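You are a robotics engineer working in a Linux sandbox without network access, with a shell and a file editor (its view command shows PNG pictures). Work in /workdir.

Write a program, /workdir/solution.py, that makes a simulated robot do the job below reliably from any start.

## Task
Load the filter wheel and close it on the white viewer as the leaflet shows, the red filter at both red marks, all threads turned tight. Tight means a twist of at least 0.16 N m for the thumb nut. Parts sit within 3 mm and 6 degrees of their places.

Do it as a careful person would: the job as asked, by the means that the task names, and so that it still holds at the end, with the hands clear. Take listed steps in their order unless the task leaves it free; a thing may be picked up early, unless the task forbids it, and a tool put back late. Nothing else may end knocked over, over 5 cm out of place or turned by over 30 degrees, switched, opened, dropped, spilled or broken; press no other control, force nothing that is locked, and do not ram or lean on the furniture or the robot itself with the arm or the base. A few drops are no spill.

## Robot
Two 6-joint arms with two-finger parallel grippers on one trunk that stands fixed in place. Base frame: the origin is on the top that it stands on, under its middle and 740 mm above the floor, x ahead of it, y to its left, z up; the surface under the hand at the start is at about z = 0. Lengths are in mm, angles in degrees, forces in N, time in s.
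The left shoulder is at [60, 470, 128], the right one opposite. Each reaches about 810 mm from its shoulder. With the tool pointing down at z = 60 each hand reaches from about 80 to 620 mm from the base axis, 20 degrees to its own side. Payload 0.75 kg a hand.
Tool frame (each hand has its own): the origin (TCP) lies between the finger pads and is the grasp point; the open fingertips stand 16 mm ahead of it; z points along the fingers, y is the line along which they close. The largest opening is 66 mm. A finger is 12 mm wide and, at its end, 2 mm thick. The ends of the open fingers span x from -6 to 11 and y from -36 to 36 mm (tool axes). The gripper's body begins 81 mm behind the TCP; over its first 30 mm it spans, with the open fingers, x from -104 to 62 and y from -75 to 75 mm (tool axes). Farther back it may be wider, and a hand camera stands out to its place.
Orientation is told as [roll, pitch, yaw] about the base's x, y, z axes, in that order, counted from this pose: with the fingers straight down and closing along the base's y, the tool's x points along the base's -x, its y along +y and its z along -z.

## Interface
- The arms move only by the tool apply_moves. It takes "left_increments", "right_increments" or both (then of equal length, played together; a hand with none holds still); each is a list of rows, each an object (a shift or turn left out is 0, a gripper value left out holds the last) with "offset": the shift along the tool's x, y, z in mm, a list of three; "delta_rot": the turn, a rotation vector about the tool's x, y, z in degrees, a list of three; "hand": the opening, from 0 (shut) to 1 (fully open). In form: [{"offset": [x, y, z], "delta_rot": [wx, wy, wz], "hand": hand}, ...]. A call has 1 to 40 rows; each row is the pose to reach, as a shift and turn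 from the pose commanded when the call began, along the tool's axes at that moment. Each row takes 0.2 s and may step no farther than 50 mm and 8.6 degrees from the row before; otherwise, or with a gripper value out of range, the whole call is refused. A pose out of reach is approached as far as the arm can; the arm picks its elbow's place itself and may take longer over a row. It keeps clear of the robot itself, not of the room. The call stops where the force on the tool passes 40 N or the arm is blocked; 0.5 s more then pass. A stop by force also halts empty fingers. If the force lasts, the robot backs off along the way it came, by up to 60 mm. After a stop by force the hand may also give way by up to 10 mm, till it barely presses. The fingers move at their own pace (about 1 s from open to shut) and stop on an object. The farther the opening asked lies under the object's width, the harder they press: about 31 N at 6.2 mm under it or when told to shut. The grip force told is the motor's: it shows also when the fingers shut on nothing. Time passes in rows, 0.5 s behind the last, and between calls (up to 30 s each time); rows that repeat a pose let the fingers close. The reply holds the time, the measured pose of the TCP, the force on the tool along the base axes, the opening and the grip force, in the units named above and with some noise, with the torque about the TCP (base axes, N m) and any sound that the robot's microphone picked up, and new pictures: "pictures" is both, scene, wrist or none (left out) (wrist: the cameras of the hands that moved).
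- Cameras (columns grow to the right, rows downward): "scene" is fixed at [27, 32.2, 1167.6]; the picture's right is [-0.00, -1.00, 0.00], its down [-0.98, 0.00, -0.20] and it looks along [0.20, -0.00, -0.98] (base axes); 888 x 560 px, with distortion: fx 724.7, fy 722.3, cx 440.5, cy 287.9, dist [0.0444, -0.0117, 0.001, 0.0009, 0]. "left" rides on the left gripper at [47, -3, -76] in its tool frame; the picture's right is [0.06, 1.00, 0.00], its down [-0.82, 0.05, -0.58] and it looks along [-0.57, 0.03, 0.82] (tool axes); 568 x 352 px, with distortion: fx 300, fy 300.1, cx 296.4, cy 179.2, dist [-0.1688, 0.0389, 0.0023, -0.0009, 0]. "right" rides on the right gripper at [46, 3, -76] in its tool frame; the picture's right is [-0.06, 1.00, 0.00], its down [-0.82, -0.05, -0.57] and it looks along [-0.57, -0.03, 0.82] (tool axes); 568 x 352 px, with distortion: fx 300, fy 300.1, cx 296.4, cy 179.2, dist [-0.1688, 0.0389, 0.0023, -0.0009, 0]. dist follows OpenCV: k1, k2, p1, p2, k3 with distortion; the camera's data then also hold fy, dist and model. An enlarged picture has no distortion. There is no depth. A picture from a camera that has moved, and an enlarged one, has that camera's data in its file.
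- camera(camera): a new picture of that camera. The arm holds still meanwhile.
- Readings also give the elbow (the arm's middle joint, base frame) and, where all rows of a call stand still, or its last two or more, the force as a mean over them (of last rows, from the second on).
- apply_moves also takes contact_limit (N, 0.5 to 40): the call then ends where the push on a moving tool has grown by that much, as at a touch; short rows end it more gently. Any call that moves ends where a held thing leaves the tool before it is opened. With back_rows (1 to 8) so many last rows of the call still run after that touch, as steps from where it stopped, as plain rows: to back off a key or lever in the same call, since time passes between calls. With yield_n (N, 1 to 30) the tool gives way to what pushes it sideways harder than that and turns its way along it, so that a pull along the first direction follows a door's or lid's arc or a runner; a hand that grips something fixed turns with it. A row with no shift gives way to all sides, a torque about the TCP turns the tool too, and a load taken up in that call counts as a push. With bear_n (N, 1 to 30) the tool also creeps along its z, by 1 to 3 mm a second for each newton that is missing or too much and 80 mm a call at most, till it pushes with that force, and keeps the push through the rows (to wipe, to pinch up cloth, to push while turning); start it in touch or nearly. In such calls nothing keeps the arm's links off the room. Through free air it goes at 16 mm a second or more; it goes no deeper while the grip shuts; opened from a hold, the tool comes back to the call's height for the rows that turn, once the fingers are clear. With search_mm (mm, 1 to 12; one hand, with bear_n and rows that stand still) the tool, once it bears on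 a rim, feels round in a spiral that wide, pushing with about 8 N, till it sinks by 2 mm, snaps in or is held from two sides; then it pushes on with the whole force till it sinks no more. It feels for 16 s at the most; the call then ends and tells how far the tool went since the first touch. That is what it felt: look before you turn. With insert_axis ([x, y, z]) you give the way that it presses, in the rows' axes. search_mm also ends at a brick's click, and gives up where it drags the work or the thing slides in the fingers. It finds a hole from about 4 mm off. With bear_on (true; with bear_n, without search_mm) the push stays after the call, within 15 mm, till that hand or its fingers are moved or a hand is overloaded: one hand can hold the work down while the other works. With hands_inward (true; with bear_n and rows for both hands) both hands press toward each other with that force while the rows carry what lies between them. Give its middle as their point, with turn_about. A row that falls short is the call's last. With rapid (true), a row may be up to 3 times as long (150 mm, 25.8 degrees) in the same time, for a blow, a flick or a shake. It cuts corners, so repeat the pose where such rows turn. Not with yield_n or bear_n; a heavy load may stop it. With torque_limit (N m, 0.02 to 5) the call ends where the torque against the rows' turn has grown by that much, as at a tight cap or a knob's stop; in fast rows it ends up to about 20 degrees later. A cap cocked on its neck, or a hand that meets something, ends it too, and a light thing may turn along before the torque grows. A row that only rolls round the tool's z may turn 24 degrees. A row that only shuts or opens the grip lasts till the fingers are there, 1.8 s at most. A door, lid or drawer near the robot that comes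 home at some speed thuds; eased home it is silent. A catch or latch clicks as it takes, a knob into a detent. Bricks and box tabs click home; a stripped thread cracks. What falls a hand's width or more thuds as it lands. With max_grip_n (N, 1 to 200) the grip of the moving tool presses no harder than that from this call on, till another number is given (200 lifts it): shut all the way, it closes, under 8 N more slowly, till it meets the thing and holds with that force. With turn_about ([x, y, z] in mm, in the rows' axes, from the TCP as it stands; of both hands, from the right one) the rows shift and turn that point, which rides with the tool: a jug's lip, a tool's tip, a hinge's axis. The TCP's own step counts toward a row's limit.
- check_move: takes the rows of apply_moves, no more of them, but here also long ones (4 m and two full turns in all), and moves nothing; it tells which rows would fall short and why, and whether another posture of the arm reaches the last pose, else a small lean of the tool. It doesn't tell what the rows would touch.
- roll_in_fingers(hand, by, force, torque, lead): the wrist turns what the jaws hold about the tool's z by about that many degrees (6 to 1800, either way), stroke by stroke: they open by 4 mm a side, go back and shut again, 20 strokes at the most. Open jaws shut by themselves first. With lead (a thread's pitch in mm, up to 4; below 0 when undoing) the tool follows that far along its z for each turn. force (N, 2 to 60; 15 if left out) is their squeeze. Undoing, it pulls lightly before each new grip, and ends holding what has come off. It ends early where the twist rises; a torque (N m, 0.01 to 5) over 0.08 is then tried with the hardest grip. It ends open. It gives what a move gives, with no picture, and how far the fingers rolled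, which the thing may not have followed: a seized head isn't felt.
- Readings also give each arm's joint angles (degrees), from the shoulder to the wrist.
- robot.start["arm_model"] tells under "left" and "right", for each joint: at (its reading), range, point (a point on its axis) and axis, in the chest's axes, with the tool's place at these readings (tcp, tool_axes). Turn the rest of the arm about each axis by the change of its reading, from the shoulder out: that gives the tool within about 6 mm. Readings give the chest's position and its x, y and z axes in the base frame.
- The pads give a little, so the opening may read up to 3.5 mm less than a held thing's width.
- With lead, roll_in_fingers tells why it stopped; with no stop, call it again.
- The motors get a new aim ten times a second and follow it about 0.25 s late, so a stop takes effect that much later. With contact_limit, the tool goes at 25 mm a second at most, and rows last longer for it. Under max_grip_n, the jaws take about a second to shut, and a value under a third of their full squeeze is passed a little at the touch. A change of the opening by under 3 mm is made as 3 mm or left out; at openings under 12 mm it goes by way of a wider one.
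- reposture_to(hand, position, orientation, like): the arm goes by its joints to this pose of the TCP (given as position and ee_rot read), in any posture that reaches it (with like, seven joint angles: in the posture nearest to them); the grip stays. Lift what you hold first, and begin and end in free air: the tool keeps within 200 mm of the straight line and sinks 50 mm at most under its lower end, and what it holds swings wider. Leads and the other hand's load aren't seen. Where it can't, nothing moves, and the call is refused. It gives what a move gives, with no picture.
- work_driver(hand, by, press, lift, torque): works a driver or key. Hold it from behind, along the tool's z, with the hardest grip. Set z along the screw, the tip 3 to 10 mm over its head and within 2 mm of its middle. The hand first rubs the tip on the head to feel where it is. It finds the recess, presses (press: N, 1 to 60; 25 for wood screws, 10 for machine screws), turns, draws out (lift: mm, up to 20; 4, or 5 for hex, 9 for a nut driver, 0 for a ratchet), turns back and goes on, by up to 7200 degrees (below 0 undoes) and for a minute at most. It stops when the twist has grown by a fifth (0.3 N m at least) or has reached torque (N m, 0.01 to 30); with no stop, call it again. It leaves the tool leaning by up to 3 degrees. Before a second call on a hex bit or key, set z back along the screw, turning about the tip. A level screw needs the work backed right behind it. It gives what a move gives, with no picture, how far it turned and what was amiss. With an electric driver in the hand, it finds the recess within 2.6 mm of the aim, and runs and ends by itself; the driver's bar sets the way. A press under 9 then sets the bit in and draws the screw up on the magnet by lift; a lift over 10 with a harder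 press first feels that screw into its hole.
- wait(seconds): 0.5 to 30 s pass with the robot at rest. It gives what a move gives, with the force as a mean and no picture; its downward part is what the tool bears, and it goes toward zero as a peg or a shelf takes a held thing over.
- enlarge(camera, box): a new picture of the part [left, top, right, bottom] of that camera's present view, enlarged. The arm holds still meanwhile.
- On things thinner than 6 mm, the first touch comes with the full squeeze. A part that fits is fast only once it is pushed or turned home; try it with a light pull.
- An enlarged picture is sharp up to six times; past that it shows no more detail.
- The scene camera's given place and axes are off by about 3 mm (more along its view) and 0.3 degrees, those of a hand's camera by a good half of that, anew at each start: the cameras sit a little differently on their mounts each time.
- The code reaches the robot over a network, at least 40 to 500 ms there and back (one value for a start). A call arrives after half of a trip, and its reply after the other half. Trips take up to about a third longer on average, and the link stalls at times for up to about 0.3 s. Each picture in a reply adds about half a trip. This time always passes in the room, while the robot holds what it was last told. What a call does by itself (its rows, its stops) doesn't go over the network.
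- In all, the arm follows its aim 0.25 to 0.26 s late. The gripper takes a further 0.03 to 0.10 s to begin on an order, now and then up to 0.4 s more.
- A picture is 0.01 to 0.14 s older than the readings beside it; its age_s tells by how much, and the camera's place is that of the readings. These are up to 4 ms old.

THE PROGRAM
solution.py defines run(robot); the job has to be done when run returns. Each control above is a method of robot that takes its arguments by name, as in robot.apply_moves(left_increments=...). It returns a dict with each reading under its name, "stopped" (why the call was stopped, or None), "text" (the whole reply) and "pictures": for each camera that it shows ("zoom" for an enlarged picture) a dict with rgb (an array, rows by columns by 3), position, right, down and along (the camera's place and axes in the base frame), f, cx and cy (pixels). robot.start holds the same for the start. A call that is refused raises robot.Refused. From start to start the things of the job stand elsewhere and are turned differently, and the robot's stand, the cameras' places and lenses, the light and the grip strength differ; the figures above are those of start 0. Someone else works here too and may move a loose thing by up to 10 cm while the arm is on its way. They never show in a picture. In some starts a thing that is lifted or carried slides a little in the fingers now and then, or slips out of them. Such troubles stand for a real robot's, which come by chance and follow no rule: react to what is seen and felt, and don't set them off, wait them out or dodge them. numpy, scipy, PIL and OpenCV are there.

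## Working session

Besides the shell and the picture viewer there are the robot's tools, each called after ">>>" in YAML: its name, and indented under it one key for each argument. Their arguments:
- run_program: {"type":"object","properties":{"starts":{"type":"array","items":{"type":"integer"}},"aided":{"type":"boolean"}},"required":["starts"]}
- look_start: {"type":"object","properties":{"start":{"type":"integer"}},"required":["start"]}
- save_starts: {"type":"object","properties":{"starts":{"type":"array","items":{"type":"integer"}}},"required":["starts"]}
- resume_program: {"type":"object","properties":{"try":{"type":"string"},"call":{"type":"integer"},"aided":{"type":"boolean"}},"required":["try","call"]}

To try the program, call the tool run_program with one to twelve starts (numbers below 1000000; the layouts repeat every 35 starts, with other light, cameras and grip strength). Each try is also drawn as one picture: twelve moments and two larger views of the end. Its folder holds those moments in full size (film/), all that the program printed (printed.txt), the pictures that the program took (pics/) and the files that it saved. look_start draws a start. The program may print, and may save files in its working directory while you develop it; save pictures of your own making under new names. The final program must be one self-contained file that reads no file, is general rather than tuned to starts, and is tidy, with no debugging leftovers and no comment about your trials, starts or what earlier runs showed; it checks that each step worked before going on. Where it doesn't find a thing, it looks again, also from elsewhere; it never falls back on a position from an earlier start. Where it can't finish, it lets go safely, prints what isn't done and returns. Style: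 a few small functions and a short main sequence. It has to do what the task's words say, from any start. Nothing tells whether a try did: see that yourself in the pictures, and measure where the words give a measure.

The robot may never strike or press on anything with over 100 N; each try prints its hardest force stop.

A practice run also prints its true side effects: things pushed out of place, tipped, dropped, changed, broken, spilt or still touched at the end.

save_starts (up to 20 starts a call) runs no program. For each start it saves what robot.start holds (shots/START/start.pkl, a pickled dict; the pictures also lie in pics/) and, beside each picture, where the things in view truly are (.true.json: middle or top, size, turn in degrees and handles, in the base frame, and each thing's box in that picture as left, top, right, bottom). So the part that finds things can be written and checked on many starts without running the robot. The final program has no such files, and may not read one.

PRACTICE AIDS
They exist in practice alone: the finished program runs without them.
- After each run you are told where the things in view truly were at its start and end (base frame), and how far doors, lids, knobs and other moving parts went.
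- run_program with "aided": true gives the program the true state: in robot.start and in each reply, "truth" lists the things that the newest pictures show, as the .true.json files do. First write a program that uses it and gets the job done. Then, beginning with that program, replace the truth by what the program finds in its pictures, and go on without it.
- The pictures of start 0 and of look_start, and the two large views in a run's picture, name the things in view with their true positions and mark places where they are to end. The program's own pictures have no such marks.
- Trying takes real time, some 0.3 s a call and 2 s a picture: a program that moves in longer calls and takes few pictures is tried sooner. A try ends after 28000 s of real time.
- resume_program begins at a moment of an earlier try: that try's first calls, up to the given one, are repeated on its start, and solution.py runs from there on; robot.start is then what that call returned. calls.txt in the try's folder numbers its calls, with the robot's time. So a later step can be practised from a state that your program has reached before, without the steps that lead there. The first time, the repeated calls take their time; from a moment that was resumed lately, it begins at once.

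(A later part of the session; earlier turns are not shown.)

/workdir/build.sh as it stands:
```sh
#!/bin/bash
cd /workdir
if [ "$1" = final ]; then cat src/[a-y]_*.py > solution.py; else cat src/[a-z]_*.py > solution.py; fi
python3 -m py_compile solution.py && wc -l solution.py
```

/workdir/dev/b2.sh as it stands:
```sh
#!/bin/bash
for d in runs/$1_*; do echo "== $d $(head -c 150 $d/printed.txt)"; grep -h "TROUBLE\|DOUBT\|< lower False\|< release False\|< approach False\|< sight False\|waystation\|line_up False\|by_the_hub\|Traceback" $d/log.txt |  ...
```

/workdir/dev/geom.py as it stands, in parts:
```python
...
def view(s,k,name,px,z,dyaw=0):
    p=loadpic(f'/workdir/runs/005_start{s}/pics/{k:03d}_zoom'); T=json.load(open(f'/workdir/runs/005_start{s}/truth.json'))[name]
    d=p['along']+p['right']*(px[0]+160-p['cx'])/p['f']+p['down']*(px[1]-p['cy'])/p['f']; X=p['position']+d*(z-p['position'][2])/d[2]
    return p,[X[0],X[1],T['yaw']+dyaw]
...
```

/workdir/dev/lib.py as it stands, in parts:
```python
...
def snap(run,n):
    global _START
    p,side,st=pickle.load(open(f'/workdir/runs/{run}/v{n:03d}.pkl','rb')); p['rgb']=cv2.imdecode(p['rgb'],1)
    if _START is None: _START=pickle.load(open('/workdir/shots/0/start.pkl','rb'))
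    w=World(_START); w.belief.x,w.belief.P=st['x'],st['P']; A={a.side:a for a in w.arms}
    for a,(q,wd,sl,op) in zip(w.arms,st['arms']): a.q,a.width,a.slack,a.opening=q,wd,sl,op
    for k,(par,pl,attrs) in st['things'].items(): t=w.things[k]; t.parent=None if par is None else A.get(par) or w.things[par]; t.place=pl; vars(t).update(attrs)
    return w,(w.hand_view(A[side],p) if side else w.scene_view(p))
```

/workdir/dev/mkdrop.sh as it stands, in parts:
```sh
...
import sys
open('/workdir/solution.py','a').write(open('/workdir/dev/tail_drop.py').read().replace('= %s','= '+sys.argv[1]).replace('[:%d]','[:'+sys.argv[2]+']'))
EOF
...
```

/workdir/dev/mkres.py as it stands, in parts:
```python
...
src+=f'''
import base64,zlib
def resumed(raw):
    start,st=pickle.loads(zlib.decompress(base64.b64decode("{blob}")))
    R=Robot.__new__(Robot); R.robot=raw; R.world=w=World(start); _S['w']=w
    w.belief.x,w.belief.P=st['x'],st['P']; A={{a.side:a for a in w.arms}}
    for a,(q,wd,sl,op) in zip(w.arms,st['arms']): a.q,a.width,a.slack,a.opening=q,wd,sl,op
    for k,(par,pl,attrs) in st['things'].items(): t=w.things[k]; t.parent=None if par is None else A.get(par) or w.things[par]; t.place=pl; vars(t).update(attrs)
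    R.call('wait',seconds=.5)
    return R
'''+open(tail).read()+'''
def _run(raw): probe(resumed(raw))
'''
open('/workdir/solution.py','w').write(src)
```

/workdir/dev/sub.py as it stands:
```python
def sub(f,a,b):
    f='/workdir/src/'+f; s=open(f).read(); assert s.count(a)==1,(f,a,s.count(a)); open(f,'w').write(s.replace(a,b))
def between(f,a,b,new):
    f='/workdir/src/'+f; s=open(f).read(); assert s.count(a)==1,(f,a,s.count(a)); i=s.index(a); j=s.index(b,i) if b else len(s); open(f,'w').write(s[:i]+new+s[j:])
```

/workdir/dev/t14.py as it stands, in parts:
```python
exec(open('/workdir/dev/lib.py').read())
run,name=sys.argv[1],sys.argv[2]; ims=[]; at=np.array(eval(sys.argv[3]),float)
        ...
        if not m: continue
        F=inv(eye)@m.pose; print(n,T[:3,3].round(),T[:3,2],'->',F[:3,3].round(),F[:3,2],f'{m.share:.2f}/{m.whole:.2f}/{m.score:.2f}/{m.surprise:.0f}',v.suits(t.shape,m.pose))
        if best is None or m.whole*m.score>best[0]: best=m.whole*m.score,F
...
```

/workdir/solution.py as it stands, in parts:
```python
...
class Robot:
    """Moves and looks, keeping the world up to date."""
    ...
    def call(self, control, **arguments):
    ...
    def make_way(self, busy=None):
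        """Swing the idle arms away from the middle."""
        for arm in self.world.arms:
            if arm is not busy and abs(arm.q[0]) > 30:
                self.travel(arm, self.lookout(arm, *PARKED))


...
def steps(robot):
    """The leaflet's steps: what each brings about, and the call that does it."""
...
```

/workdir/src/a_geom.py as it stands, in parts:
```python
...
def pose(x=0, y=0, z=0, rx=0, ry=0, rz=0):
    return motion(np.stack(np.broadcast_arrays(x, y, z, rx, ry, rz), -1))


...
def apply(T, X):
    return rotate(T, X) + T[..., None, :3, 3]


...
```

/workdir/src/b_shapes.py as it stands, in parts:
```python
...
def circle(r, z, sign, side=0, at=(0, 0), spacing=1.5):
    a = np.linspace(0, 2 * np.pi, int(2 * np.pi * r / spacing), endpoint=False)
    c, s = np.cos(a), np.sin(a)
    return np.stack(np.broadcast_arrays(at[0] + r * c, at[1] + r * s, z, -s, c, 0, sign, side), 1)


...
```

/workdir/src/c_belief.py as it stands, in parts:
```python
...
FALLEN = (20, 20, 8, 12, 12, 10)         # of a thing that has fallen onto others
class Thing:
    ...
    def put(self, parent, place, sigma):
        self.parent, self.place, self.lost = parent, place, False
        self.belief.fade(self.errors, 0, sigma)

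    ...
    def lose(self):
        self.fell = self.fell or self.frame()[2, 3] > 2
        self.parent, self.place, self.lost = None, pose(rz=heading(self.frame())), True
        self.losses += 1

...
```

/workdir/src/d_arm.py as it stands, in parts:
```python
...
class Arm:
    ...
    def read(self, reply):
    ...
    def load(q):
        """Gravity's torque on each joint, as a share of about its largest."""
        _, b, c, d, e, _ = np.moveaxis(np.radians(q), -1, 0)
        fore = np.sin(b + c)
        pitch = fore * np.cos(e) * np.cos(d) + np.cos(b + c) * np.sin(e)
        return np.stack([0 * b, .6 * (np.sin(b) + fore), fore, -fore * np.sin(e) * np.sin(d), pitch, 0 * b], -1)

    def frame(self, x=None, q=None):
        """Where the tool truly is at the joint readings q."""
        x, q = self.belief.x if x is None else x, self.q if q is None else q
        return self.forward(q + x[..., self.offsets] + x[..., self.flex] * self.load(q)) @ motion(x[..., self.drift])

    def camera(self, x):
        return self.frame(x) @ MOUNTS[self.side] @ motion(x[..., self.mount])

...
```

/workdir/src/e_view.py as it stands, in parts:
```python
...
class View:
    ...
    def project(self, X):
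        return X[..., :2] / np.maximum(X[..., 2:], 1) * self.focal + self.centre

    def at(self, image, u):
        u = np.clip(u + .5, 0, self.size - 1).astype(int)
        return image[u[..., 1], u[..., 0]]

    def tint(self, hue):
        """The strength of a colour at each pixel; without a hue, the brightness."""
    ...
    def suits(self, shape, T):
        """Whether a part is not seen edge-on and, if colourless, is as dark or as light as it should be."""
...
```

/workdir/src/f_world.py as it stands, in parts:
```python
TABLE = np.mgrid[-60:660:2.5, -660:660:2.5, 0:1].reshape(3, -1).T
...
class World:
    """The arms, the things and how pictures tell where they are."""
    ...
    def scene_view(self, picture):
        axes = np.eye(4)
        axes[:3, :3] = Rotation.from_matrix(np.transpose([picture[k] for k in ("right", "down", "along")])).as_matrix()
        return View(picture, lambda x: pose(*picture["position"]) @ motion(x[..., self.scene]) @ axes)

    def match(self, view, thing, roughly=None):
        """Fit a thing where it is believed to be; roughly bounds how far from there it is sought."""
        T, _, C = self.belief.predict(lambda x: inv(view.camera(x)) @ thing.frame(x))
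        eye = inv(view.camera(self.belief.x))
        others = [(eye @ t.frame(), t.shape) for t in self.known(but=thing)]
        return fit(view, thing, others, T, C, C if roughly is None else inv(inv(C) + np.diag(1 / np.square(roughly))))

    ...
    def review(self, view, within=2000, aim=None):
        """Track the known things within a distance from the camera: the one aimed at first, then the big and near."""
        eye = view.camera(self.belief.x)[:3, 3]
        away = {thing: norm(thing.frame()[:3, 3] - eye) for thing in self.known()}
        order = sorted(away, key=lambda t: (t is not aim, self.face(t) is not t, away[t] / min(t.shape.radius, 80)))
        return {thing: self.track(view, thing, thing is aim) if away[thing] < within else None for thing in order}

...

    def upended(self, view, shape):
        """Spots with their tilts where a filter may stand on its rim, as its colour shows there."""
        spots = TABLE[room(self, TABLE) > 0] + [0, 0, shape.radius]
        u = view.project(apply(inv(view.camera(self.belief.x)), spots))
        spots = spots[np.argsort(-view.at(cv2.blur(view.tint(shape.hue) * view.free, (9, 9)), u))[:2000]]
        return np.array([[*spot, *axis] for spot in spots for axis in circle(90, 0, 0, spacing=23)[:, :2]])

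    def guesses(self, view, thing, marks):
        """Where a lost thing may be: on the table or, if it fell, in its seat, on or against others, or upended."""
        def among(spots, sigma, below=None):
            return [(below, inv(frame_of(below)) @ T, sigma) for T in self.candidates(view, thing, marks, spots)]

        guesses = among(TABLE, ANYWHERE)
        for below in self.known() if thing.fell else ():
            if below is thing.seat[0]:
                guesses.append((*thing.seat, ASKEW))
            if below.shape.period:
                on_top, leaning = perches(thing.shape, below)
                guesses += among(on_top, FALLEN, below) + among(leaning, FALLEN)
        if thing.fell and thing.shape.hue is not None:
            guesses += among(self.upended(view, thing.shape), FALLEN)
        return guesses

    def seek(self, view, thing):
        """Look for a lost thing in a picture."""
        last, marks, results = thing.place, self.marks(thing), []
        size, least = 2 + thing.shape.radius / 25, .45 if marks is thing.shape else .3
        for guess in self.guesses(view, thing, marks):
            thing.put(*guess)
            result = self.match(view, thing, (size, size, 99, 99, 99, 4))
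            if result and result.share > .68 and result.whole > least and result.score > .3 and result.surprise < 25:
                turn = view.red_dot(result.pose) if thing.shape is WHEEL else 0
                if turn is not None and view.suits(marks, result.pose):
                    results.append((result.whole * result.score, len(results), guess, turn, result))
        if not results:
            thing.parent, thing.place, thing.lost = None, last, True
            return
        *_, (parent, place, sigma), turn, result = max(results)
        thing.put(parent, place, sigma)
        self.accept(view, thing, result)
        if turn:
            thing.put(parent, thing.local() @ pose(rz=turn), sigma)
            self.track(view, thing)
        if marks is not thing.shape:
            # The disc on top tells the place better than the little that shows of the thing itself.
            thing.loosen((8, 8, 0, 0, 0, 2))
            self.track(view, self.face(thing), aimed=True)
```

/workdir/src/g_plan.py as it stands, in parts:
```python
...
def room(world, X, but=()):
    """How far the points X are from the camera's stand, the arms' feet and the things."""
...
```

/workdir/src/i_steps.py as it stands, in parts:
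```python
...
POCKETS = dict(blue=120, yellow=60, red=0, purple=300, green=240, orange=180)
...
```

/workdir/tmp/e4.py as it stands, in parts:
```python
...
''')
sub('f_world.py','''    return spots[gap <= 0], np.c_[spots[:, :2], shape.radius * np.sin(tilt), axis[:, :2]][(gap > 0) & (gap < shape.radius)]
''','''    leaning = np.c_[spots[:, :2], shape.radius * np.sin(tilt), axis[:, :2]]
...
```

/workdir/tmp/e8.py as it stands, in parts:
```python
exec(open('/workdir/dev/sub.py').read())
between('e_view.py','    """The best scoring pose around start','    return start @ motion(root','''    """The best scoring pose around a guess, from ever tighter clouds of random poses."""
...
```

```bash
cd /workdir && grep -n "def pose" -A12 src/a_geom.py; cat dev/t14.py; awk '$4=="enlarge" && $1>40' runs/053_start211/calls.txt | head -1; sed -n 200,222p runs/053_start211/calls.txt | paste -sd' '; grep -l "LANDED" runs/*/log.txt | tr '\n' ' '; python3 - <<'E'
exec(open('/workdir/dev/sub.py').read())
between('f_world.py','''    def upended(self''','''    def guesses(self''','''    def askew(self, view, shape, tilt):
        """Spots with their tilts where a filter may lean on something or stand on its rim, as its colour shows."""
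        spots = TABLE + [0, 0, shape.radius * np.sin(np.radians(tilt))]
        spots = spots[room(self, spots) > -8]
        u = view.project(apply(inv(view.camera(self.belief.x)), spots))
        spots = spots[np.argsort(-view.at(cv2.blur(view.tint(shape.hue) * view.free, (9, 9)), u))[:2000]]
        return np.array([[*spot, *axis] for spot in spots for axis in circle(tilt, 0, 0, spacing=23)[:, :2]])

''')
sub('f_world.py','''        if thing.fell and thing.shape.hue is not None:
            guesses += among(self.upended(view, thing.shape), FALLEN)
''','''        for tilt in (35, 60, 90) if thing.fell and thing.shape.hue is not None else ():
            guesses += among(self.askew(view, thing.shape, tilt), FALLEN)
''')
E
cat > dev/t211.py <<'E'
exec(open('/workdir/dev/lib.py').read())
d='/workdir/runs/053_start211/pics/'
def pic(f):
    p=json.load(open(f[:-3]+'json')); p['rgb']=cv2.imread(f)[:,:,::-1]; return p
w=World(pickle.load(open('/workdir/shots/0/start.pkl','rb'))); T=w.things
for k,(x,y,a) in dict(viewer=(377,-48,121),orange=(380,-481,0),green=(58,-80,0),cover=(383,-323,-85),nut=(223,-213,0)).items(): T[k].put(None,pose(x,y,rz=a-90),(1,1,.3,.1,.1,1))
T['wheel'].put(T['viewer'],pose(z=42),(.3,.3,.3,.3,.3,.5))
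for c in ('blue','yellow','red'): T[c].put(T['wheel'],pose(z=3,rz=POCKETS[c])@pose(52),(.3,.3,.3,.3,.3,.5))
c=T['purple']; c.fell=True; c.seat=(T['wheel'],pose(z=3,rz=300)@pose(52))
for f in sorted(glob.glob(d+'*.png')):
    k=int(f.split('/')[-1][:3])
    if not 248<=k<=300 or not ('zoom' in f or 'scene' in f): continue
    c.lose(); v=w.scene_view(pic(f)); w.review(v); t0=time.time(); w.seek(v,c)
    if c.lost: print(k,'-',round(time.time()-t0),end=' | '); continue
    F=c.frame(); m=w.match(v,c); print(k,apply(F,np.array([[0,0,7.5]]))[0].round(),F[:3,2],f'{m.share:.2f}/{m.whole:.2f}/{m.score:.2f}',round(time.time()-t0))
E
python3 dev/t211.py
```

```text
35:def pose(x=0, y=0, z=0, rx=0, ry=0, rz=0):
36-    return motion(np.stack(np.broadcast_arrays(x, y, z, rx, ry, rz), -1))
37-
38-
39-def twist(T):
40-    """The inverse of motion()."""
41-    turns = Rotation.from_matrix(T[..., :3, :3].reshape(-1, 3, 3)).as_rotvec(degrees=True)
42-    return np.concatenate([T[..., :3, 3], turns.reshape(T.shape[:-2] + (3,))], -1)
43-
44-
45-def rotate(T, X):
46-    return X @ np.swapaxes(T[..., :3, :3], -1, -2)
47-
exec(open('/workdir/dev/lib.py').read())
run,name=sys.argv[1],sys.argv[2]; ims=[]; at=np.array(eval(sys.argv[3]),float)
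for n in map(int,sys.argv[4:]):
    w,v=snap(run,n); t=w.things[name]; t.fell=True; t.seat=(w.things['wheel'],pose(z=18) if name=='cover' else pose(z=3,rz=POCKETS.get(name,0))@pose(52))
    w.review(v); best=None; eye=inv(v.camera(w.belief.x)); X=apply(eye,at[None])[0]; u=v.project(X)
    if X[2]<50 or not v.at(v.free,u): continue
    size=2+t.shape.radius/25
    for g in w.guesses(v,t,t.shape):
        t.put(*g); T=t.frame()
        if norm(T[:3,3]-at)>40: continue
        m=w.match(v,t,(size,size,99,99,99,4))
        if not m: continue
        F=inv(eye)@m.pose; print(n,T[:3,3].round(),T[:3,2],'->',F[:3,3].round(),F[:3,2],f'{m.share:.2f}/{m.whole:.2f}/{m.score:.2f}/{m.surprise:.0f}',v.suits(t.shape,m.pose))
        if best is None or m.whole*m.score>best[0]: best=m.whole*m.score,F
    t.lost=True
    if best: t.put(None,best[1],ANYWHERE)
    r=int(v.focal[0]*t.shape.radius*1.5/X[2]); z=150/r; im=np.pad(draw(w,v,z,[name],1.3),((150,150),(150,150),(0,0))); c=(u*z).astype(int); ims.append(im[c[1]:c[1]+300,c[0]:c[0]+300])
save('a',tile(ims[:8],4))
218 326.8 s enlarge
200 298.6 s camera 201 302.6 s apply_moves 202 302.7 s camera 203 303.1 s check_move 204 304.9 s apply_moves 205 305.0 s camera 206 306.3 s apply_moves 207 307.3 s apply_moves 208 307.4 s camera 209 308.6 s apply_moves 210 310.0 s apply_moves 211 311.3 s apply_moves 212 311.4 s camera 213 313.6 s apply_moves 214 315.9 s apply_moves 215 317.7 s apply_moves 216 322.8 s apply_moves 217 322.8 s camera 218 326.8 s enlarge 219 330.2 s enlarge 220 333.8 s enlarge 221 336.0 s enlarge 222 339.4 s enlarge
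runs/032_start103/log.txt runs/032_start104/log.txt runs/032_start106/log.txt runs/032_start108/log.txt runs/033_start103/log.txt runs/033_start105/log.txt runs/033_start107/log.txt runs/033_start108/log.txt runs/033_start111/log.txt runs/033_start112/log.txt 248 - 4 | 249 [ 240. -225.   15.] [ 0.51 -0.33  0.8 ] 0.96/1.00/0.54 4
250 - 4 | 251 - 3 | 252 [ 237. -220.   21.] [ 0.5  -0.34  0.8 ] 0.98/0.98/0.57 4
253 [ 238. -221.   19.] [ 0.5  -0.35  0.8 ] 0.98/0.95/0.56 4
254 - 3 | Traceback (most recent call last):
  File "/workdir/dev/t211.py", line 15, in <module>
    F=c.frame(); m=w.match(v,c); print(k,apply(F,np.array([[0,0,7.5]]))[0].round(),F[:3,2],f'{m.share:.2f}/{m.whole:.2f}/{m.score:.2f}',round(time.time()-t0))
                                                                                              ^^^^^^^
AttributeError: 'NoneType' object has no attribute 'share'
```

>>> save_starts:
  starts: [211]

```text
shots/211: start.pkl, pics/000_scene.true.json, pics/000_right.true.json, pics/000_left.true.json
```

```bash
cd /workdir && sed -i "s|f'{m.share:.2f}/{m.whole:.2f}/{m.score:.2f}'|m and f'{m.share:.2f}/{m.whole:.2f}/{m.score:.2f}'|" dev/t211.py && python3 dev/t211.py | tail -n +4; cat > dev/t22.py <<'E'
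exec(open('/workdir/dev/lib.py').read())
import re
from multiprocessing import Pool
def one(job):
    run,n,name,was=job; out=[]
    for tilts in ((90,),(35,60,90)):
        try: w,v=snap(run,n)
        except Exception as e: return None
        t=w.things[name]; t.seat=(w.things['wheel'],pose(z=3,rz=POCKETS[name])@pose(52)); t.fell=True
        if not t.lost: t.lose()
        real=World.askew
        World.askew=lambda s,view,shape,tilt: real(s,view,shape,tilt) if tilt in tilts else real(s,view,shape,tilt)[:1]+[5000,0,0,0,0]
        w.review(v); w.seek(v,t); World.askew=real
        F=t.frame(); out.append('lost' if t.lost else f"{(t.parent.name if t.parent else '-'):6} {F[:3,3].round().astype(int)} t{np.degrees(np.arccos(F[2,2].clip(-1,1))):.0f}")
    return run,n,name,out
if __name__=='__main__':
    jobs=[]
    for f in sorted(glob.glob('/workdir/runs/0[34]*/log.txt')):
        L=open(f).read(); run=f.split('/')[-2]
        if not glob.glob(f[:-7]+'v*.pkl') or '> install' not in L: continue
        for m in re.finditer(r'> recover (red|orange|yellow|green|blue|purple)\n(?:(?!> install).*\n)*?.* v(\d+) found \1 (.*)',L): jobs.append((run,int(m.group(2)),m.group(1),m.group(3)))
    with Pool() as p: R=[r for r in p.map(one,jobs[:44],1) if r]
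    print(len(R),'cases;',sum(r[3][0]==r[3][1] for r in R),'unchanged')
    for r in R:
        if r[3][0]!=r[3][1]: print(*r)
E
OMP_NUM_THREADS=1 timeout 520 python3 dev/t22.py
```

```text
254 - 3 | 262 [ 236. -226.   19.] [ 0.58 -0.23  0.78] None 5
263 [ 237. -222.   20.] [ 0.51 -0.34  0.79] 0.96/0.96/0.52 4
264 - 4 | 265 - 3 | 266 [ 240. -225.   15.] [ 0.51 -0.33  0.8 ] 0.98/1.00/0.56 4
267 - 4 | 268 - 3 | 277 [ 237. -225.   19.] [ 0.57 -0.26  0.78] None 4
278 [ 238. -222.   19.] [ 0.51 -0.34  0.79] 1.00/1.02/0.54 4
279 - 4 | 280 - 3 | 281 [ 237. -221.   20.] [ 0.5  -0.34  0.8 ] 1.00/1.02/0.56 4
282 - 4 | 283 - 3 | 291 [ 236. -227.   19.] [ 0.6  -0.22  0.77] None 4
292 [ 237. -222.   20.] [ 0.51 -0.34  0.79] 0.96/0.98/0.53 4
293 - 4 | 294 - 3 | 295 [ 238. -222.   19.] [ 0.5  -0.33  0.8 ] 0.98/0.96/0.57 4
296 - 4 | 297 - 4 | 44 cases; 40 unchanged
031_start110 103 purple ['-      [ 447 -441    0] t0', '-      [ 444 -443    4] t2']
032_start104 108 green ['-      [ 368 -195    0] t0', '-      [ 369 -195   -2] t5']
032_start106 66 yellow ['-      [359 240   0] t0', '-      [357 244  10] t32']
033_start112 128 green ['-      [375 206   0] t0', '-      [374 206   9] t30']
```

```bash
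cd /workdir && cat > dev/t23.py <<'E'
exec(open('/workdir/dev/t211.py').read().split("for f in sorted")[0])
def merits(w,v,t):
    out={}
    for g in w.guesses(v,t,t.shape):
        t.put(*g); r=w.match(v,t,(2.8,2.8,99,99,99,4))
        if r and r.share>.68 and r.whole>.45 and r.score>.3 and r.surprise<25 and v.suits(t.shape,r.pose):
            k='fallen' if g[2] is FALLEN else 'flat'; out[k]=max(out.get(k,0),round(float(r.whole*r.score),2))
    return out
for k in (249,252,253,262,263,266,277,278,291):
    c.lose(); v=w.scene_view(pic(glob.glob(d+f'{k}_*.png')[0])); w.review(v); print('leaning',k,merits(w,v,c))
for run,n,name in (('031_start110',103,'purple'),('032_start104',108,'green'),('032_start106',66,'yellow'),('033_start112',128,'green')):
    w,v=snap(run,n); t=w.things[name]; t.seat=(w.things['wheel'],pose(z=3,rz=POCKETS[name])@pose(52)); t.fell=True; w.review(v); print('flat',run,merits(w,v,t))
E
python3 dev/t23.py
```

```text
leaning 249 {'fallen': 0.55}
leaning 252 {'fallen': 0.58}
leaning 253 {'fallen': 0.54}
leaning 262 {'fallen': 0.29}
leaning 263 {'fallen': 0.53}
leaning 266 {'fallen': 0.56}
leaning 277 {}
leaning 278 {'fallen': 0.53}
leaning 291 {'fallen': 0.38}
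flat 031_start110 {'flat': 0.59, 'fallen': 0.6}
flat 032_start104 {'flat': 0.57, 'fallen': 0.59}
flat 032_start106 {'flat': 0.61, 'fallen': 0.68}
flat 033_start112 {'flat': 0.4, 'fallen': 0.45}
```

```bash
cd /workdir && python3 - <<'E'
exec(open('/workdir/dev/sub.py').read())
sub('f_world.py','''                    results.append((result.whole * result.score, len(results), guess, turn, result))
''','''                    likelihood = result.whole * result.score * (.85 if guess[2] is FALLEN else 1)
                    results.append((likelihood, len(results), guess, turn, result))
''')
E
./build.sh && python3 - <<'E'
import pickle,base64,zlib
s=pickle.load(open('/workdir/shots/211/start.pkl','rb')); s={k:v for k,v in s.items() if k not in ('text','pictures')}
blob=base64.b64encode(zlib.compress(pickle.dumps(s))).decode()
open('/workdir/solution.py','a').write(f'''
import base64,zlib
def _run(raw):
    R=Robot.__new__(Robot); R.robot=raw; R.world=w=World(pickle.loads(zlib.decompress(base64.b64decode("{blob}")))); _S['w']=w; T=w.things
    R.call('wait',seconds=.5)
    for k,(x,y,a) in dict(viewer=(377,-48,121),orange=(380,-481,0),green=(58,-80,0),cover=(383,-323,-85),nut=(223,-213,0)).items(): T[k].put(None,pose(x,y,rz=a-90),(3,3,.3,.1,.1,1))
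    T['leaflet'].put(None,pose(614-96.5,-50),(3,3,.3,.1,.1,1))
    T['wheel'].put(T['viewer'],pose(z=42),(.3,.3,.3,.3,.3,1))
    for c in ('blue','yellow','red'): T[c].put(T['wheel'],pose(z=3,rz=POCKETS[c])@pose(52),(.3,.3,.3,.3,.3,.5))
    T['purple'].fell=True; T['purple'].losses=1
    for _,step,*parts in list(steps(R))[5:]: step(R,*parts)
    R.make_way()
''')
E
python3 -m py_compile solution.py
```

```text
1597 solution.py
```

>>> resume_program:
  try: "053_start211"
  call: 216

```text
start 211: the program ran to its end; ended at 672 s after 246 calls; force stops 0; side effects: none; picture: runs/055_start211/film.png
truly, at the start (base frame, mm): filter viewer middle [377.0, -48.0, 44.0], turned 121.0 degrees; filter wheel middle [356.0, 241.0, 15.0], turned -110.0 degrees; red filter middle [227.0, -416.0, 8.0], turned -169.0 degrees; yellow filter middle [120.0, 249.0, 8.0], turned -6.0 degrees; blue filter middle [398.0, 461.0, 8.0], turned 18.0 degrees; orange filter middle [380.0, -481.0, 8.0], turned 12.0 degrees; green filter middle [58.0, -80.0, 8.0], turned -168.0 degrees; purple filter middle [172.0, -287.0, 8.0], turned 2.0 degrees; wheel cover middle [383.0, -323.0, 8.0], turned -85.0 degrees; thumb nut middle [224.0, -213.0, 9.0], turned 164.0 degrees; leaflet middle [614.0, -50.0, 133.0], turned -90.0 degrees
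truly, at the end (base frame, mm): filter viewer middle [377.0, -48.0, 44.0], turned 121.0 degrees; filter wheel middle [377.0, -48.0, 57.0], turned 121.0 degrees; red filter middle [422.0, -21.0, 53.0], turned -5.0 degrees; yellow filter middle [376.0, 4.0, 53.0], turned -3.0 degrees; blue filter middle [332.0, -23.0, 53.0], turned -29.0 degrees; orange filter middle [333.0, -74.0, 53.0], turned 42.0 degrees; green filter middle [378.0, -100.0, 53.0], turned 63.0 degrees; purple filter middle [422.0, -73.0, 53.0], turned 57.0 degrees; wheel cover middle [378.0, -47.0, 68.0], turned -59.0 degrees; thumb nut middle [377.0, -48.0, 86.0], turned 162.0 degrees
```

```bash
cd /workdir && bash dev/b2.sh 055; grep "found purple" runs/055_start211/log.txt; ./build.sh final && python3 -m py_compile solution.py && awk 'length>120' solution.py | wc -l && grep -c "base64\|pickle\|open(\|_log" solution.py; diff wip/final_052.py solution.py; cp solution.py wip/final_056.py
```

```text
== runs/055_start211 
431 c80 > by_the_hub wheel|480 c127 > by_the_hub cover
0.08 0.29 0.28 0.33 
325 c4   v2 found purple [ 236.1 -223.3    8.7] 11
1493 solution.py
0
0
705,707c705,708
<     def upended(self, view, shape):
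<         """Spots with their tilts where a filter may stand on its rim, as its colour shows there."""
<         spots = TABLE[room(self, TABLE) > 0] + [0, 0, shape.radius]
---
>     def askew(self, view, shape, tilt):
>         """Spots with their tilts where a filter may lean on something or stand on its rim, as its colour shows."""
>         spots = TABLE + [0, 0, shape.radius * np.sin(np.radians(tilt))]
>         spots = spots[room(self, spots) > -8]
710c711
<         return np.array([[*spot, *axis] for spot in spots for axis in circle(90, 0, 0, spacing=23)[:, :2]])
---
>         return np.array([[*spot, *axis] for spot in spots for axis in circle(tilt, 0, 0, spacing=23)[:, :2]])
724,725c725,726
<         if thing.fell and thing.shape.hue is not None:
<             guesses += among(self.upended(view, thing.shape), FALLEN)
---
>         for tilt in (35, 60, 90) if thing.fell and thing.shape.hue is not None else ():
>             guesses += among(self.askew(view, thing.shape, tilt), FALLEN)
738c739,740
<                     results.append((result.whole * result.score, len(results), guess, turn, result))
---
>                     likelihood = result.whole * result.score * (.85 if guess[2] is FALLEN else 1)
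>                     results.append((likelihood, len(results), guess, turn, result))
```

>>> run_program:
  starts: [216,217,218,219,220,221,222,223,224,225,226,227]

```text
start 216: the program ran to its end; ended at 568 s after 370 calls; force stops 0; side effects: none; picture: runs/056_start216/film.png
truly, at the start (base frame, mm): filter viewer middle [345.0, -46.0, 44.0], turned -78.0 degrees; filter wheel middle [296.0, 240.0, 15.0], turned -169.0 degrees; red filter middle [172.0, -337.0, 8.0], turned 153.0 degrees; yellow filter middle [397.0, 463.0, 8.0], turned 127.0 degrees; blue filter middle [484.0, 369.0, 8.0], turned 15.0 degrees; orange filter middle [265.0, -352.0, 8.0], turned 99.0 degrees; green filter middle [140.0, -125.0, 8.0], turned -111.0 degrees; purple filter middle [191.0, -230.0, 8.0], turned -103.0 degrees; wheel cover middle [435.0, -279.0, 8.0], turned 18.0 degrees; thumb nut middle [235.0, 106.0, 9.0], turned 85.0 degrees; leaflet middle [589.0, 90.0, 133.0], turned -92.0 degrees
truly, at the end (base frame, mm): filter viewer middle [345.0, -47.0, 44.0], turned -78.0 degrees; filter wheel middle [345.0, -46.0, 57.0], turned -79.0 degrees; red filter middle [294.0, -56.0, 53.0], turned 144.0 degrees; yellow filter middle [328.0, -96.0, 53.0], turned 56.0 degrees; blue filter middle [379.0, -85.0, 53.0], turned -38.0 degrees; orange filter middle [396.0, -36.0, 53.0], turned 111.0 degrees; green filter middle [362.0, 3.0, 53.0], turned 165.0 degrees; purple filter middle [311.0, -8.0, 53.0], turned -87.0 degrees; wheel cover middle [345.0, -46.0, 68.0], turned 41.0 degrees; thumb nut middle [345.0, -47.0, 86.0], turned 49.0 degrees

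start 217: the program ran to its end; ended at 726 s after 368 calls; force stops 0; side effects: none; picture: runs/056_start217/film.png
truly, at the start (base frame, mm): filter viewer middle [367.0, 44.0, 44.0], turned -89.0 degrees; filter wheel middle [335.0, 231.0, 15.0], turned -90.0 degrees; red filter middle [189.0, -381.0, 8.0], turned 44.0 degrees; yellow filter middle [225.0, 392.0, 8.0], turned -159.0 degrees; blue filter middle [334.0, 408.0, 8.0], turned 124.0 degrees; orange filter middle [266.0, -388.0, 8.0], turned 46.0 degrees; green filter middle [186.0, 8.0, 8.0], turned -7.0 degrees; purple filter middle [173.0, -272.0, 8.0], turned -138.0 degrees; wheel cover middle [362.0, -202.0, 8.0], turned -115.0 degrees; thumb nut middle [468.0, 188.0, 9.0], turned -60.0 degrees; leaflet middle [610.0, 59.0, 133.0], turned -90.0 degrees
truly, at the end (base frame, mm): filter viewer middle [366.0, 45.0, 44.0], turned -89.0 degrees; filter wheel middle [366.0, 45.0, 57.0], turned -88.0 degrees; red filter middle [314.0, 44.0, 53.0], turned -134.0 degrees; yellow filter middle [341.0, -1.0, 53.0], turned 168.0 degrees; blue filter middle [393.0, 1.0, 53.0], turned 87.0 degrees; orange filter middle [418.0, 47.0, 53.0], turned 171.0 degrees; green filter middle [391.0, 90.0, 53.0], turned 77.0 degrees; purple filter middle [339.0, 89.0, 53.0], turned 137.0 degrees; wheel cover middle [366.0, 45.0, 68.0], turned -88.0 degrees; thumb nut middle [366.0, 45.0, 86.0], turned 38.0 degrees; aperture ring middle [270.0, -880.0, 9.0], turned -90.0 degrees; large lens cell middle [390.0, -860.0, 10.0], turned -90.0 degrees

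start 218: the program ran to its end; ended at 573 s after 372 calls; force stops 0; side effects: none; picture: runs/056_start218/film.png
truly, at the start (base frame, mm): filter viewer middle [319.0, -42.0, 44.0], turned 81.0 degrees; filter wheel middle [319.0, 205.0, 15.0], turned -76.0 degrees; red filter middle [174.0, -375.0, 8.0], turned 87.0 degrees; yellow filter middle [178.0, 376.0, 8.0], turned -114.0 degrees; blue filter middle [293.0, 415.0, 8.0], turned -2.0 degrees; orange filter middle [366.0, -457.0, 8.0], turned -48.0 degrees; green filter middle [135.0, -199.0, 8.0], turned 105.0 degrees; purple filter middle [166.0, -302.0, 8.0], turned -83.0 degrees; wheel cover middle [365.0, -268.0, 8.0], turned 28.0 degrees; thumb nut middle [155.0, 147.0, 9.0], turned 62.0 degrees; leaflet middle [584.0, 67.0, 133.0], turned -91.0 degrees
truly, at the end (base frame, mm): filter viewer middle [319.0, -44.0, 44.0], turned 81.0 degrees; filter wheel middle [319.0, -44.0, 57.0], turned 81.0 degrees; red filter middle [370.0, -52.0, 53.0], turned -2.0 degrees; yellow filter middle [351.0, -3.0, 53.0], turned -77.0 degrees; blue filter middle [300.0, 4.0, 53.0], turned -48.0 degrees; orange filter middle [267.0, -36.0, 53.0], turned -67.0 degrees; green filter middle [286.0, -84.0, 53.0], turned 46.0 degrees; purple filter middle [337.0, -92.0, 53.0], turned -78.0 degrees; wheel cover middle [318.0, -44.0, 68.0], turned 81.0 degrees; thumb nut middle [319.0, -44.0, 86.0], turned -6.0 degrees

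start 219: the program ran to its end; ended at 595 s after 350 calls; force stops 0; side effects: none; picture: runs/056_start219/film.png
truly, at the start (base frame, mm): filter viewer middle [252.0, 45.0, 44.0], turned 160.0 degrees; filter wheel middle [223.0, 312.0, 15.0], turned -61.0 degrees; red filter middle [104.0, -273.0, 8.0], turned -2.0 degrees; yellow filter middle [248.0, 472.0, 8.0], turned 1.0 degrees; blue filter middle [472.0, 411.0, 8.0], turned 168.0 degrees; orange filter middle [239.0, -287.0, 8.0], turned -67.0 degrees; green filter middle [332.0, -136.0, 8.0], turned 120.0 degrees; purple filter middle [260.0, -195.0, 8.0], turned -61.0 degrees; wheel cover middle [457.0, -330.0, 8.0], turned 178.0 degrees; thumb nut middle [447.0, 92.0, 9.0], turned -145.0 degrees; leaflet middle [610.0, 34.0, 133.0], turned -90.0 degrees
truly, at the end (base frame, mm): filter viewer middle [252.0, 45.0, 44.0], turned 160.0 degrees; filter wheel middle [253.0, 45.0, 57.0], turned 160.0 degrees; red filter middle [270.0, 94.0, 53.0], turned -113.0 degrees; yellow filter middle [219.0, 84.0, 53.0], turned -52.0 degrees; blue filter middle [202.0, 36.0, 53.0], turned 141.0 degrees; orange filter middle [235.0, -5.0, 53.0], turned -39.0 degrees; green filter middle [286.0, 5.0, 53.0], turned 153.0 degrees; purple filter middle [304.0, 54.0, 53.0], turned -60.0 degrees; wheel cover middle [253.0, 45.0, 68.0], turned -80.0 degrees; thumb nut middle [252.0, 45.0, 86.0], turned -170.0 degrees; large lens cell middle [390.0, -860.0, 10.0], turned -90.0 degrees; aperture ring middle [270.0, -880.0, 9.0], turned -90.0 degrees

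start 220: the program ran to its end; ended at 610 s after 427 calls; force stops 0; side effects: none; picture: runs/056_start220/film.png
truly, at the start (base frame, mm): filter viewer middle [378.0, 31.0, 44.0], turned -178.0 degrees; filter wheel middle [331.0, 243.0, 15.0], turned -17.0 degrees; red filter middle [181.0, -311.0, 8.0], turned -70.0 degrees; yellow filter middle [303.0, 387.0, 8.0], turned 64.0 degrees; blue filter middle [409.0, 463.0, 8.0], turned -100.0 degrees; orange filter middle [230.0, -382.0, 8.0], turned 125.0 degrees; green filter middle [194.0, -100.0, 8.0], turned -56.0 degrees; purple filter middle [250.0, -213.0, 8.0], turned 95.0 degrees; wheel cover middle [409.0, -205.0, 8.0], turned -75.0 degrees; thumb nut middle [137.0, 211.0, 9.0], turned 14.0 degrees; leaflet middle [614.0, 50.0, 133.0], turned -90.0 degrees
truly, at the end (base frame, mm): filter viewer middle [378.0, 31.0, 44.0], turned -178.0 degrees; filter wheel middle [379.0, 31.0, 57.0], turned -178.0 degrees; red filter middle [377.0, 83.0, 53.0], turned -173.0 degrees; yellow filter middle [333.0, 55.0, 53.0], turned 29.0 degrees; blue filter middle [335.0, 4.0, 53.0], turned -119.0 degrees; orange filter middle [380.0, -21.0, 53.0], turned -167.0 degrees; green filter middle [424.0, 7.0, 53.0], turned -71.0 degrees; purple filter middle [423.0, 58.0, 53.0], turned 107.0 degrees; wheel cover middle [379.0, 31.0, 68.0], turned -58.0 degrees; thumb nut middle [378.0, 31.0, 86.0], turned 36.0 degrees; large lens cell middle [390.0, -860.0, 10.0], turned -90.0 degrees

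start 221: the program ran to its end; ended at 677 s after 419 calls; force stops 0; side effects: none; picture: runs/056_start221/film.png
truly, at the start (base frame, mm): filter viewer middle [307.0, -29.0, 44.0], turned -103.0 degrees; filter wheel middle [386.0, 197.0, 15.0], turned 166.0 degrees; red filter middle [230.0, -461.0, 8.0], turned 61.0 degrees; yellow filter middle [156.0, 204.0, 8.0], turned -85.0 degrees; blue filter middle [180.0, 371.0, 8.0], turned -114.0 degrees; orange filter middle [323.0, -476.0, 8.0], turned 4.0 degrees; green filter middle [316.0, -179.0, 8.0], turned 127.0 degrees; purple filter middle [70.0, -212.0, 8.0], turned -30.0 degrees; wheel cover middle [394.0, -320.0, 8.0], turned -175.0 degrees; thumb nut middle [464.0, -178.0, 9.0], turned 144.0 degrees; leaflet middle [614.0, -50.0, 133.0], turned -90.0 degrees
truly, at the end (base frame, mm): filter viewer middle [307.0, -29.0, 44.0], turned -103.0 degrees; filter wheel middle [308.0, -29.0, 57.0], turned -103.0 degrees; red filter middle [257.0, -17.0, 53.0], turned 77.0 degrees; yellow filter middle [273.0, -67.0, 53.0], turned -82.0 degrees; blue filter middle [323.0, -78.0, 53.0], turned 20.0 degrees; orange filter middle [358.0, -40.0, 53.0], turned -5.0 degrees; green filter middle [343.0, 10.0, 53.0], turned 149.0 degrees; purple filter middle [292.0, 21.0, 53.0], turned -113.0 degrees; wheel cover middle [308.0, -28.0, 68.0], turned -163.0 degrees; thumb nut middle [307.0, -29.0, 86.0], turned 175.0 degrees

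start 222: the program ran to its end; ended at 637 s after 380 calls; force stops 0; side effects: none; picture: runs/056_start222/film.png
truly, at the start (base frame, mm): filter viewer middle [375.0, 38.0, 44.0], turned -84.0 degrees; filter wheel middle [239.0, 294.0, 15.0], turned -55.0 degrees; red filter middle [179.0, -388.0, 8.0], turned 28.0 degrees; yellow filter middle [216.0, 462.0, 8.0], turned 60.0 degrees; blue filter middle [328.0, 448.0, 8.0], turned -104.0 degrees; orange filter middle [428.0, -411.0, 8.0], turned 28.0 degrees; green filter middle [140.0, 28.0, 8.0], turned -145.0 degrees; purple filter middle [208.0, -84.0, 8.0], turned 46.0 degrees; wheel cover middle [391.0, -203.0, 8.0], turned 175.0 degrees; thumb nut middle [417.0, 305.0, 9.0], turned -133.0 degrees; leaflet middle [614.0, 51.0, 133.0], turned -90.0 degrees
truly, at the end (base frame, mm): filter viewer middle [375.0, 38.0, 44.0], turned -84.0 degrees; filter wheel middle [375.0, 38.0, 57.0], turned -84.0 degrees; red filter middle [323.0, 33.0, 53.0], turned -150.0 degrees; yellow filter middle [353.0, -9.0, 53.0], turned -74.0 degrees; blue filter middle [405.0, -3.0, 53.0], turned -156.0 degrees; orange filter middle [426.0, 44.0, 53.0], turned 66.0 degrees; green filter middle [396.0, 86.0, 53.0], turned -45.0 degrees; purple filter middle [344.0, 81.0, 53.0], turned 151.0 degrees; wheel cover middle [375.0, 39.0, 68.0], turned -144.0 degrees; thumb nut middle [375.0, 38.0, 86.0], turned -165.0 degrees; large lens cell middle [390.0, -860.0, 10.0], turned -90.0 degrees

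start 223: the program ran to its end; ended at 901 s after 502 calls; force stops 0; side effects: none; picture: runs/056_start223/film.png
truly, at the start (base frame, mm): filter viewer middle [343.0, 29.0, 44.0], turned 10.0 degrees; filter wheel middle [248.0, 236.0, 15.0], turned 81.0 degrees; red filter middle [193.0, -385.0, 8.0], turned -118.0 degrees; yellow filter middle [420.0, 327.0, 8.0], turned -99.0 degrees; blue filter middle [393.0, 499.0, 8.0], turned -69.0 degrees; orange filter middle [462.0, -330.0, 8.0], turned -105.0 degrees; green filter middle [102.0, 42.0, 8.0], turned 120.0 degrees; purple filter middle [140.0, -166.0, 8.0], turned 45.0 degrees; wheel cover middle [325.0, -201.0, 8.0], turned -87.0 degrees; thumb nut middle [183.0, 74.0, 9.0], turned 126.0 degrees; leaflet middle [614.0, 50.0, 133.0], turned -90.0 degrees
truly, at the end (base frame, mm): filter viewer middle [323.0, -23.0, 44.0], turned 10.0 degrees; filter wheel middle [323.0, -23.0, 57.0], turned 10.0 degrees; red filter middle [333.0, -73.0, 53.0], turned 125.0 degrees; yellow filter middle [372.0, -40.0, 53.0], turned -142.0 degrees; blue filter middle [363.0, 11.0, 53.0], turned -170.0 degrees; orange filter middle [314.0, 28.0, 53.0], turned -79.0 degrees; green filter middle [274.0, -5.0, 53.0], turned -161.0 degrees; purple filter middle [284.0, -56.0, 53.0], turned -89.0 degrees; wheel cover middle [324.0, -22.0, 68.0], turned -50.0 degrees; thumb nut middle [323.0, -23.0, 86.0], turned 133.0 degrees; large lens cell middle [390.0, -860.0, 10.0], turned -90.0 degrees; aperture ring middle [270.0, -880.0, 9.0], turned -90.0 degrees
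Starting over with the green, as the green cannot be brought to its place.
Starting over with the nut, as the fingers do not get round the nut.

start 224: the program ran to its end; ended at 577 s after 379 calls; force stops 0; side effects: none; picture: runs/056_start224/film.png
truly, at the start (base frame, mm): filter viewer middle [299.0, -8.0, 44.0], turned 69.0 degrees; filter wheel middle [284.0, 261.0, 15.0], turned 174.0 degrees; red filter middle [256.0, -554.0, 8.0], turned -47.0 degrees; yellow filter middle [100.0, 317.0, 8.0], turned -11.0 degrees; blue filter middle [265.0, 457.0, 8.0], turned 99.0 degrees; orange filter middle [411.0, -464.0, 8.0], turned 92.0 degrees; green filter middle [275.0, -176.0, 8.0], turned 123.0 degrees; purple filter middle [168.0, -223.0, 8.0], turned 0.0 degrees; wheel cover middle [399.0, -273.0, 8.0], turned -2.0 degrees; thumb nut middle [564.0, 258.0, 9.0], turned -9.0 degrees; leaflet middle [614.0, -50.0, 133.0], turned -90.0 degrees
truly, at the end (base frame, mm): filter viewer middle [299.0, -8.0, 44.0], turned 69.0 degrees; filter wheel middle [299.0, -8.0, 57.0], turned 69.0 degrees; red filter middle [348.0, -26.0, 53.0], turned -2.0 degrees; yellow filter middle [339.0, 25.0, 53.0], turned 137.0 degrees; blue filter middle [291.0, 44.0, 53.0], turned 74.0 degrees; orange filter middle [250.0, 11.0, 53.0], turned 100.0 degrees; green filter middle [259.0, -41.0, 53.0], turned 135.0 degrees; purple filter middle [307.0, -59.0, 53.0], turned -7.0 degrees; wheel cover middle [299.0, -8.0, 68.0], turned 9.0 degrees; thumb nut middle [299.0, -8.0, 86.0], turned -115.0 degrees

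start 225: the program ran to its end; ended at 711 s after 413 calls; force stops 0; side effects: none; picture: runs/056_start225/film.png
truly, at the start (base frame, mm): filter viewer middle [355.0, 3.0, 44.0], turned -117.0 degrees; filter wheel middle [337.0, 274.0, 15.0], turned 168.0 degrees; red filter middle [226.0, -423.0, 8.0], turned 44.0 degrees; yellow filter middle [199.0, 488.0, 8.0], turned -75.0 degrees; blue filter middle [528.0, 498.0, 8.0], turned -104.0 degrees; orange filter middle [236.0, -357.0, 8.0], turned -82.0 degrees; green filter middle [169.0, -173.0, 8.0], turned 140.0 degrees; purple filter middle [172.0, -260.0, 8.0], turned -176.0 degrees; wheel cover middle [377.0, -280.0, 8.0], turned -176.0 degrees; thumb nut middle [95.0, 211.0, 9.0], turned -136.0 degrees; leaflet middle [614.0, 0.0, 133.0], turned -90.0 degrees
truly, at the end (base frame, mm): filter viewer middle [355.0, 3.0, 44.0], turned -117.0 degrees; filter wheel middle [356.0, 3.0, 57.0], turned -116.0 degrees; red filter middle [309.0, 26.0, 53.0], turned 126.0 degrees; yellow filter middle [313.0, -26.0, 53.0], turned -19.0 degrees; blue filter middle [359.0, -48.0, 53.0], turned -163.0 degrees; orange filter middle [402.0, -20.0, 53.0], turned -112.0 degrees; green filter middle [399.0, 32.0, 53.0], turned 109.0 degrees; purple filter middle [352.0, 55.0, 53.0], turned -175.0 degrees; wheel cover middle [356.0, 3.0, 68.0], turned -176.0 degrees; thumb nut middle [355.0, 3.0, 86.0], turned -66.0 degrees

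start 226: the program ran to its end; ended at 567 s after 350 calls; force stops 0; side effects: none; picture: runs/056_start226/film.png
truly, at the start (base frame, mm): filter viewer middle [328.0, 82.0, 44.0], turned -85.0 degrees; filter wheel middle [225.0, 300.0, 15.0], turned -76.0 degrees; red filter middle [306.0, -364.0, 8.0], turned -80.0 degrees; yellow filter middle [209.0, 468.0, 8.0], turned -114.0 degrees; blue filter middle [497.0, 427.0, 8.0], turned 62.0 degrees; orange filter middle [493.0, -362.0, 8.0], turned 65.0 degrees; green filter middle [205.0, -86.0, 8.0], turned -114.0 degrees; purple filter middle [215.0, -307.0, 8.0], turned 145.0 degrees; wheel cover middle [364.0, -139.0, 8.0], turned 88.0 degrees; thumb nut middle [479.0, 307.0, 9.0], turned 154.0 degrees; leaflet middle [615.0, 12.0, 133.0], turned -90.0 degrees
truly, at the end (base frame, mm): filter viewer middle [328.0, 82.0, 44.0], turned -85.0 degrees; filter wheel middle [328.0, 82.0, 57.0], turned -86.0 degrees; red filter middle [276.0, 78.0, 53.0], turned -31.0 degrees; yellow filter middle [305.0, 35.0, 53.0], turned 134.0 degrees; blue filter middle [357.0, 39.0, 53.0], turned 2.0 degrees; orange filter middle [380.0, 86.0, 53.0], turned 99.0 degrees; green filter middle [350.0, 129.0, 53.0], turned -47.0 degrees; purple filter middle [298.0, 125.0, 53.0], turned 84.0 degrees; wheel cover middle [328.0, 81.0, 68.0], turned 94.0 degrees; thumb nut middle [328.0, 82.0, 86.0], turned 119.0 degrees; aperture ring middle [270.0, -880.0, 9.0], turned -90.0 degrees; large lens cell middle [390.0, -860.0, 10.0], turned -90.0 degrees
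Starting over with the cover, as the cover slipped in the fingers.

start 227: the program ran to its end; ended at 607 s after 375 calls; force stops 0; side effects: none; picture: runs/056_start227/film.png
truly, at the start (base frame, mm): filter viewer middle [308.0, 50.0, 44.0], turned -109.0 degrees; filter wheel middle [231.0, 300.0, 15.0], turned 103.0 degrees; red filter middle [158.0, -308.0, 8.0], turned -42.0 degrees; yellow filter middle [212.0, 552.0, 8.0], turned 170.0 degrees; blue filter middle [324.0, 464.0, 8.0], turned 20.0 degrees; orange filter middle [402.0, -393.0, 8.0], turned -96.0 degrees; green filter middle [124.0, -164.0, 8.0], turned 57.0 degrees; purple filter middle [225.0, -291.0, 8.0], turned 2.0 degrees; wheel cover middle [388.0, -223.0, 8.0], turned -147.0 degrees; thumb nut middle [419.0, 257.0, 9.0], turned 18.0 degrees; leaflet middle [614.0, 50.0, 133.0], turned -90.0 degrees
truly, at the end (base frame, mm): filter viewer middle [308.0, 50.0, 44.0], turned -109.0 degrees; filter wheel middle [308.0, 49.0, 57.0], turned -109.0 degrees; red filter middle [259.0, 66.0, 53.0], turned 33.0 degrees; yellow filter middle [269.0, 15.0, 53.0], turned 134.0 degrees; blue filter middle [318.0, -1.0, 53.0], turned -33.0 degrees; orange filter middle [357.0, 33.0, 53.0], turned -12.0 degrees; green filter middle [347.0, 84.0, 53.0], turned -19.0 degrees; purple filter middle [298.0, 100.0, 53.0], turned 12.0 degrees; wheel cover middle [308.0, 49.0, 68.0], turned -109.0 degrees; thumb nut middle [308.0, 50.0, 86.0], turned -2.0 degrees; aperture ring middle [270.0, -880.0, 9.0], turned -90.0 degrees; large lens cell middle [390.0, -860.0, 10.0], turned -90.0 degrees
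```

```bash
cd /workdir && cmp solution.py wip/final_056.py && echo same && python3 -c "import ast;ast.parse(open('solution.py').read());print('parses')" && wc -l solution.py && grep -n "open(\|truth\|pickle\|imwrite\|\.save(" solution.py | head; ls runs | grep 056; for s in 223 226; do echo "== $s"; cat runs/056_start$s/printed.txt; ls runs/056_start$s; done
```

```text
same
parses
1493 solution.py
056_start216
056_start217
056_start218
056_start219
056_start220
056_start221
056_start222
056_start223
056_start224
056_start225
056_start226
056_start227
== 223
Starting over with the green, as the green cannot be brought to its place.
Starting over with the nut, as the fingers do not get round the nut.
calls.txt
film
film.png
pics
printed.txt
solution.py
== 226
Starting over with the cover, as the cover slipped in the fingers.
calls.txt
film
film.png
pics
printed.txt
solution.py
```

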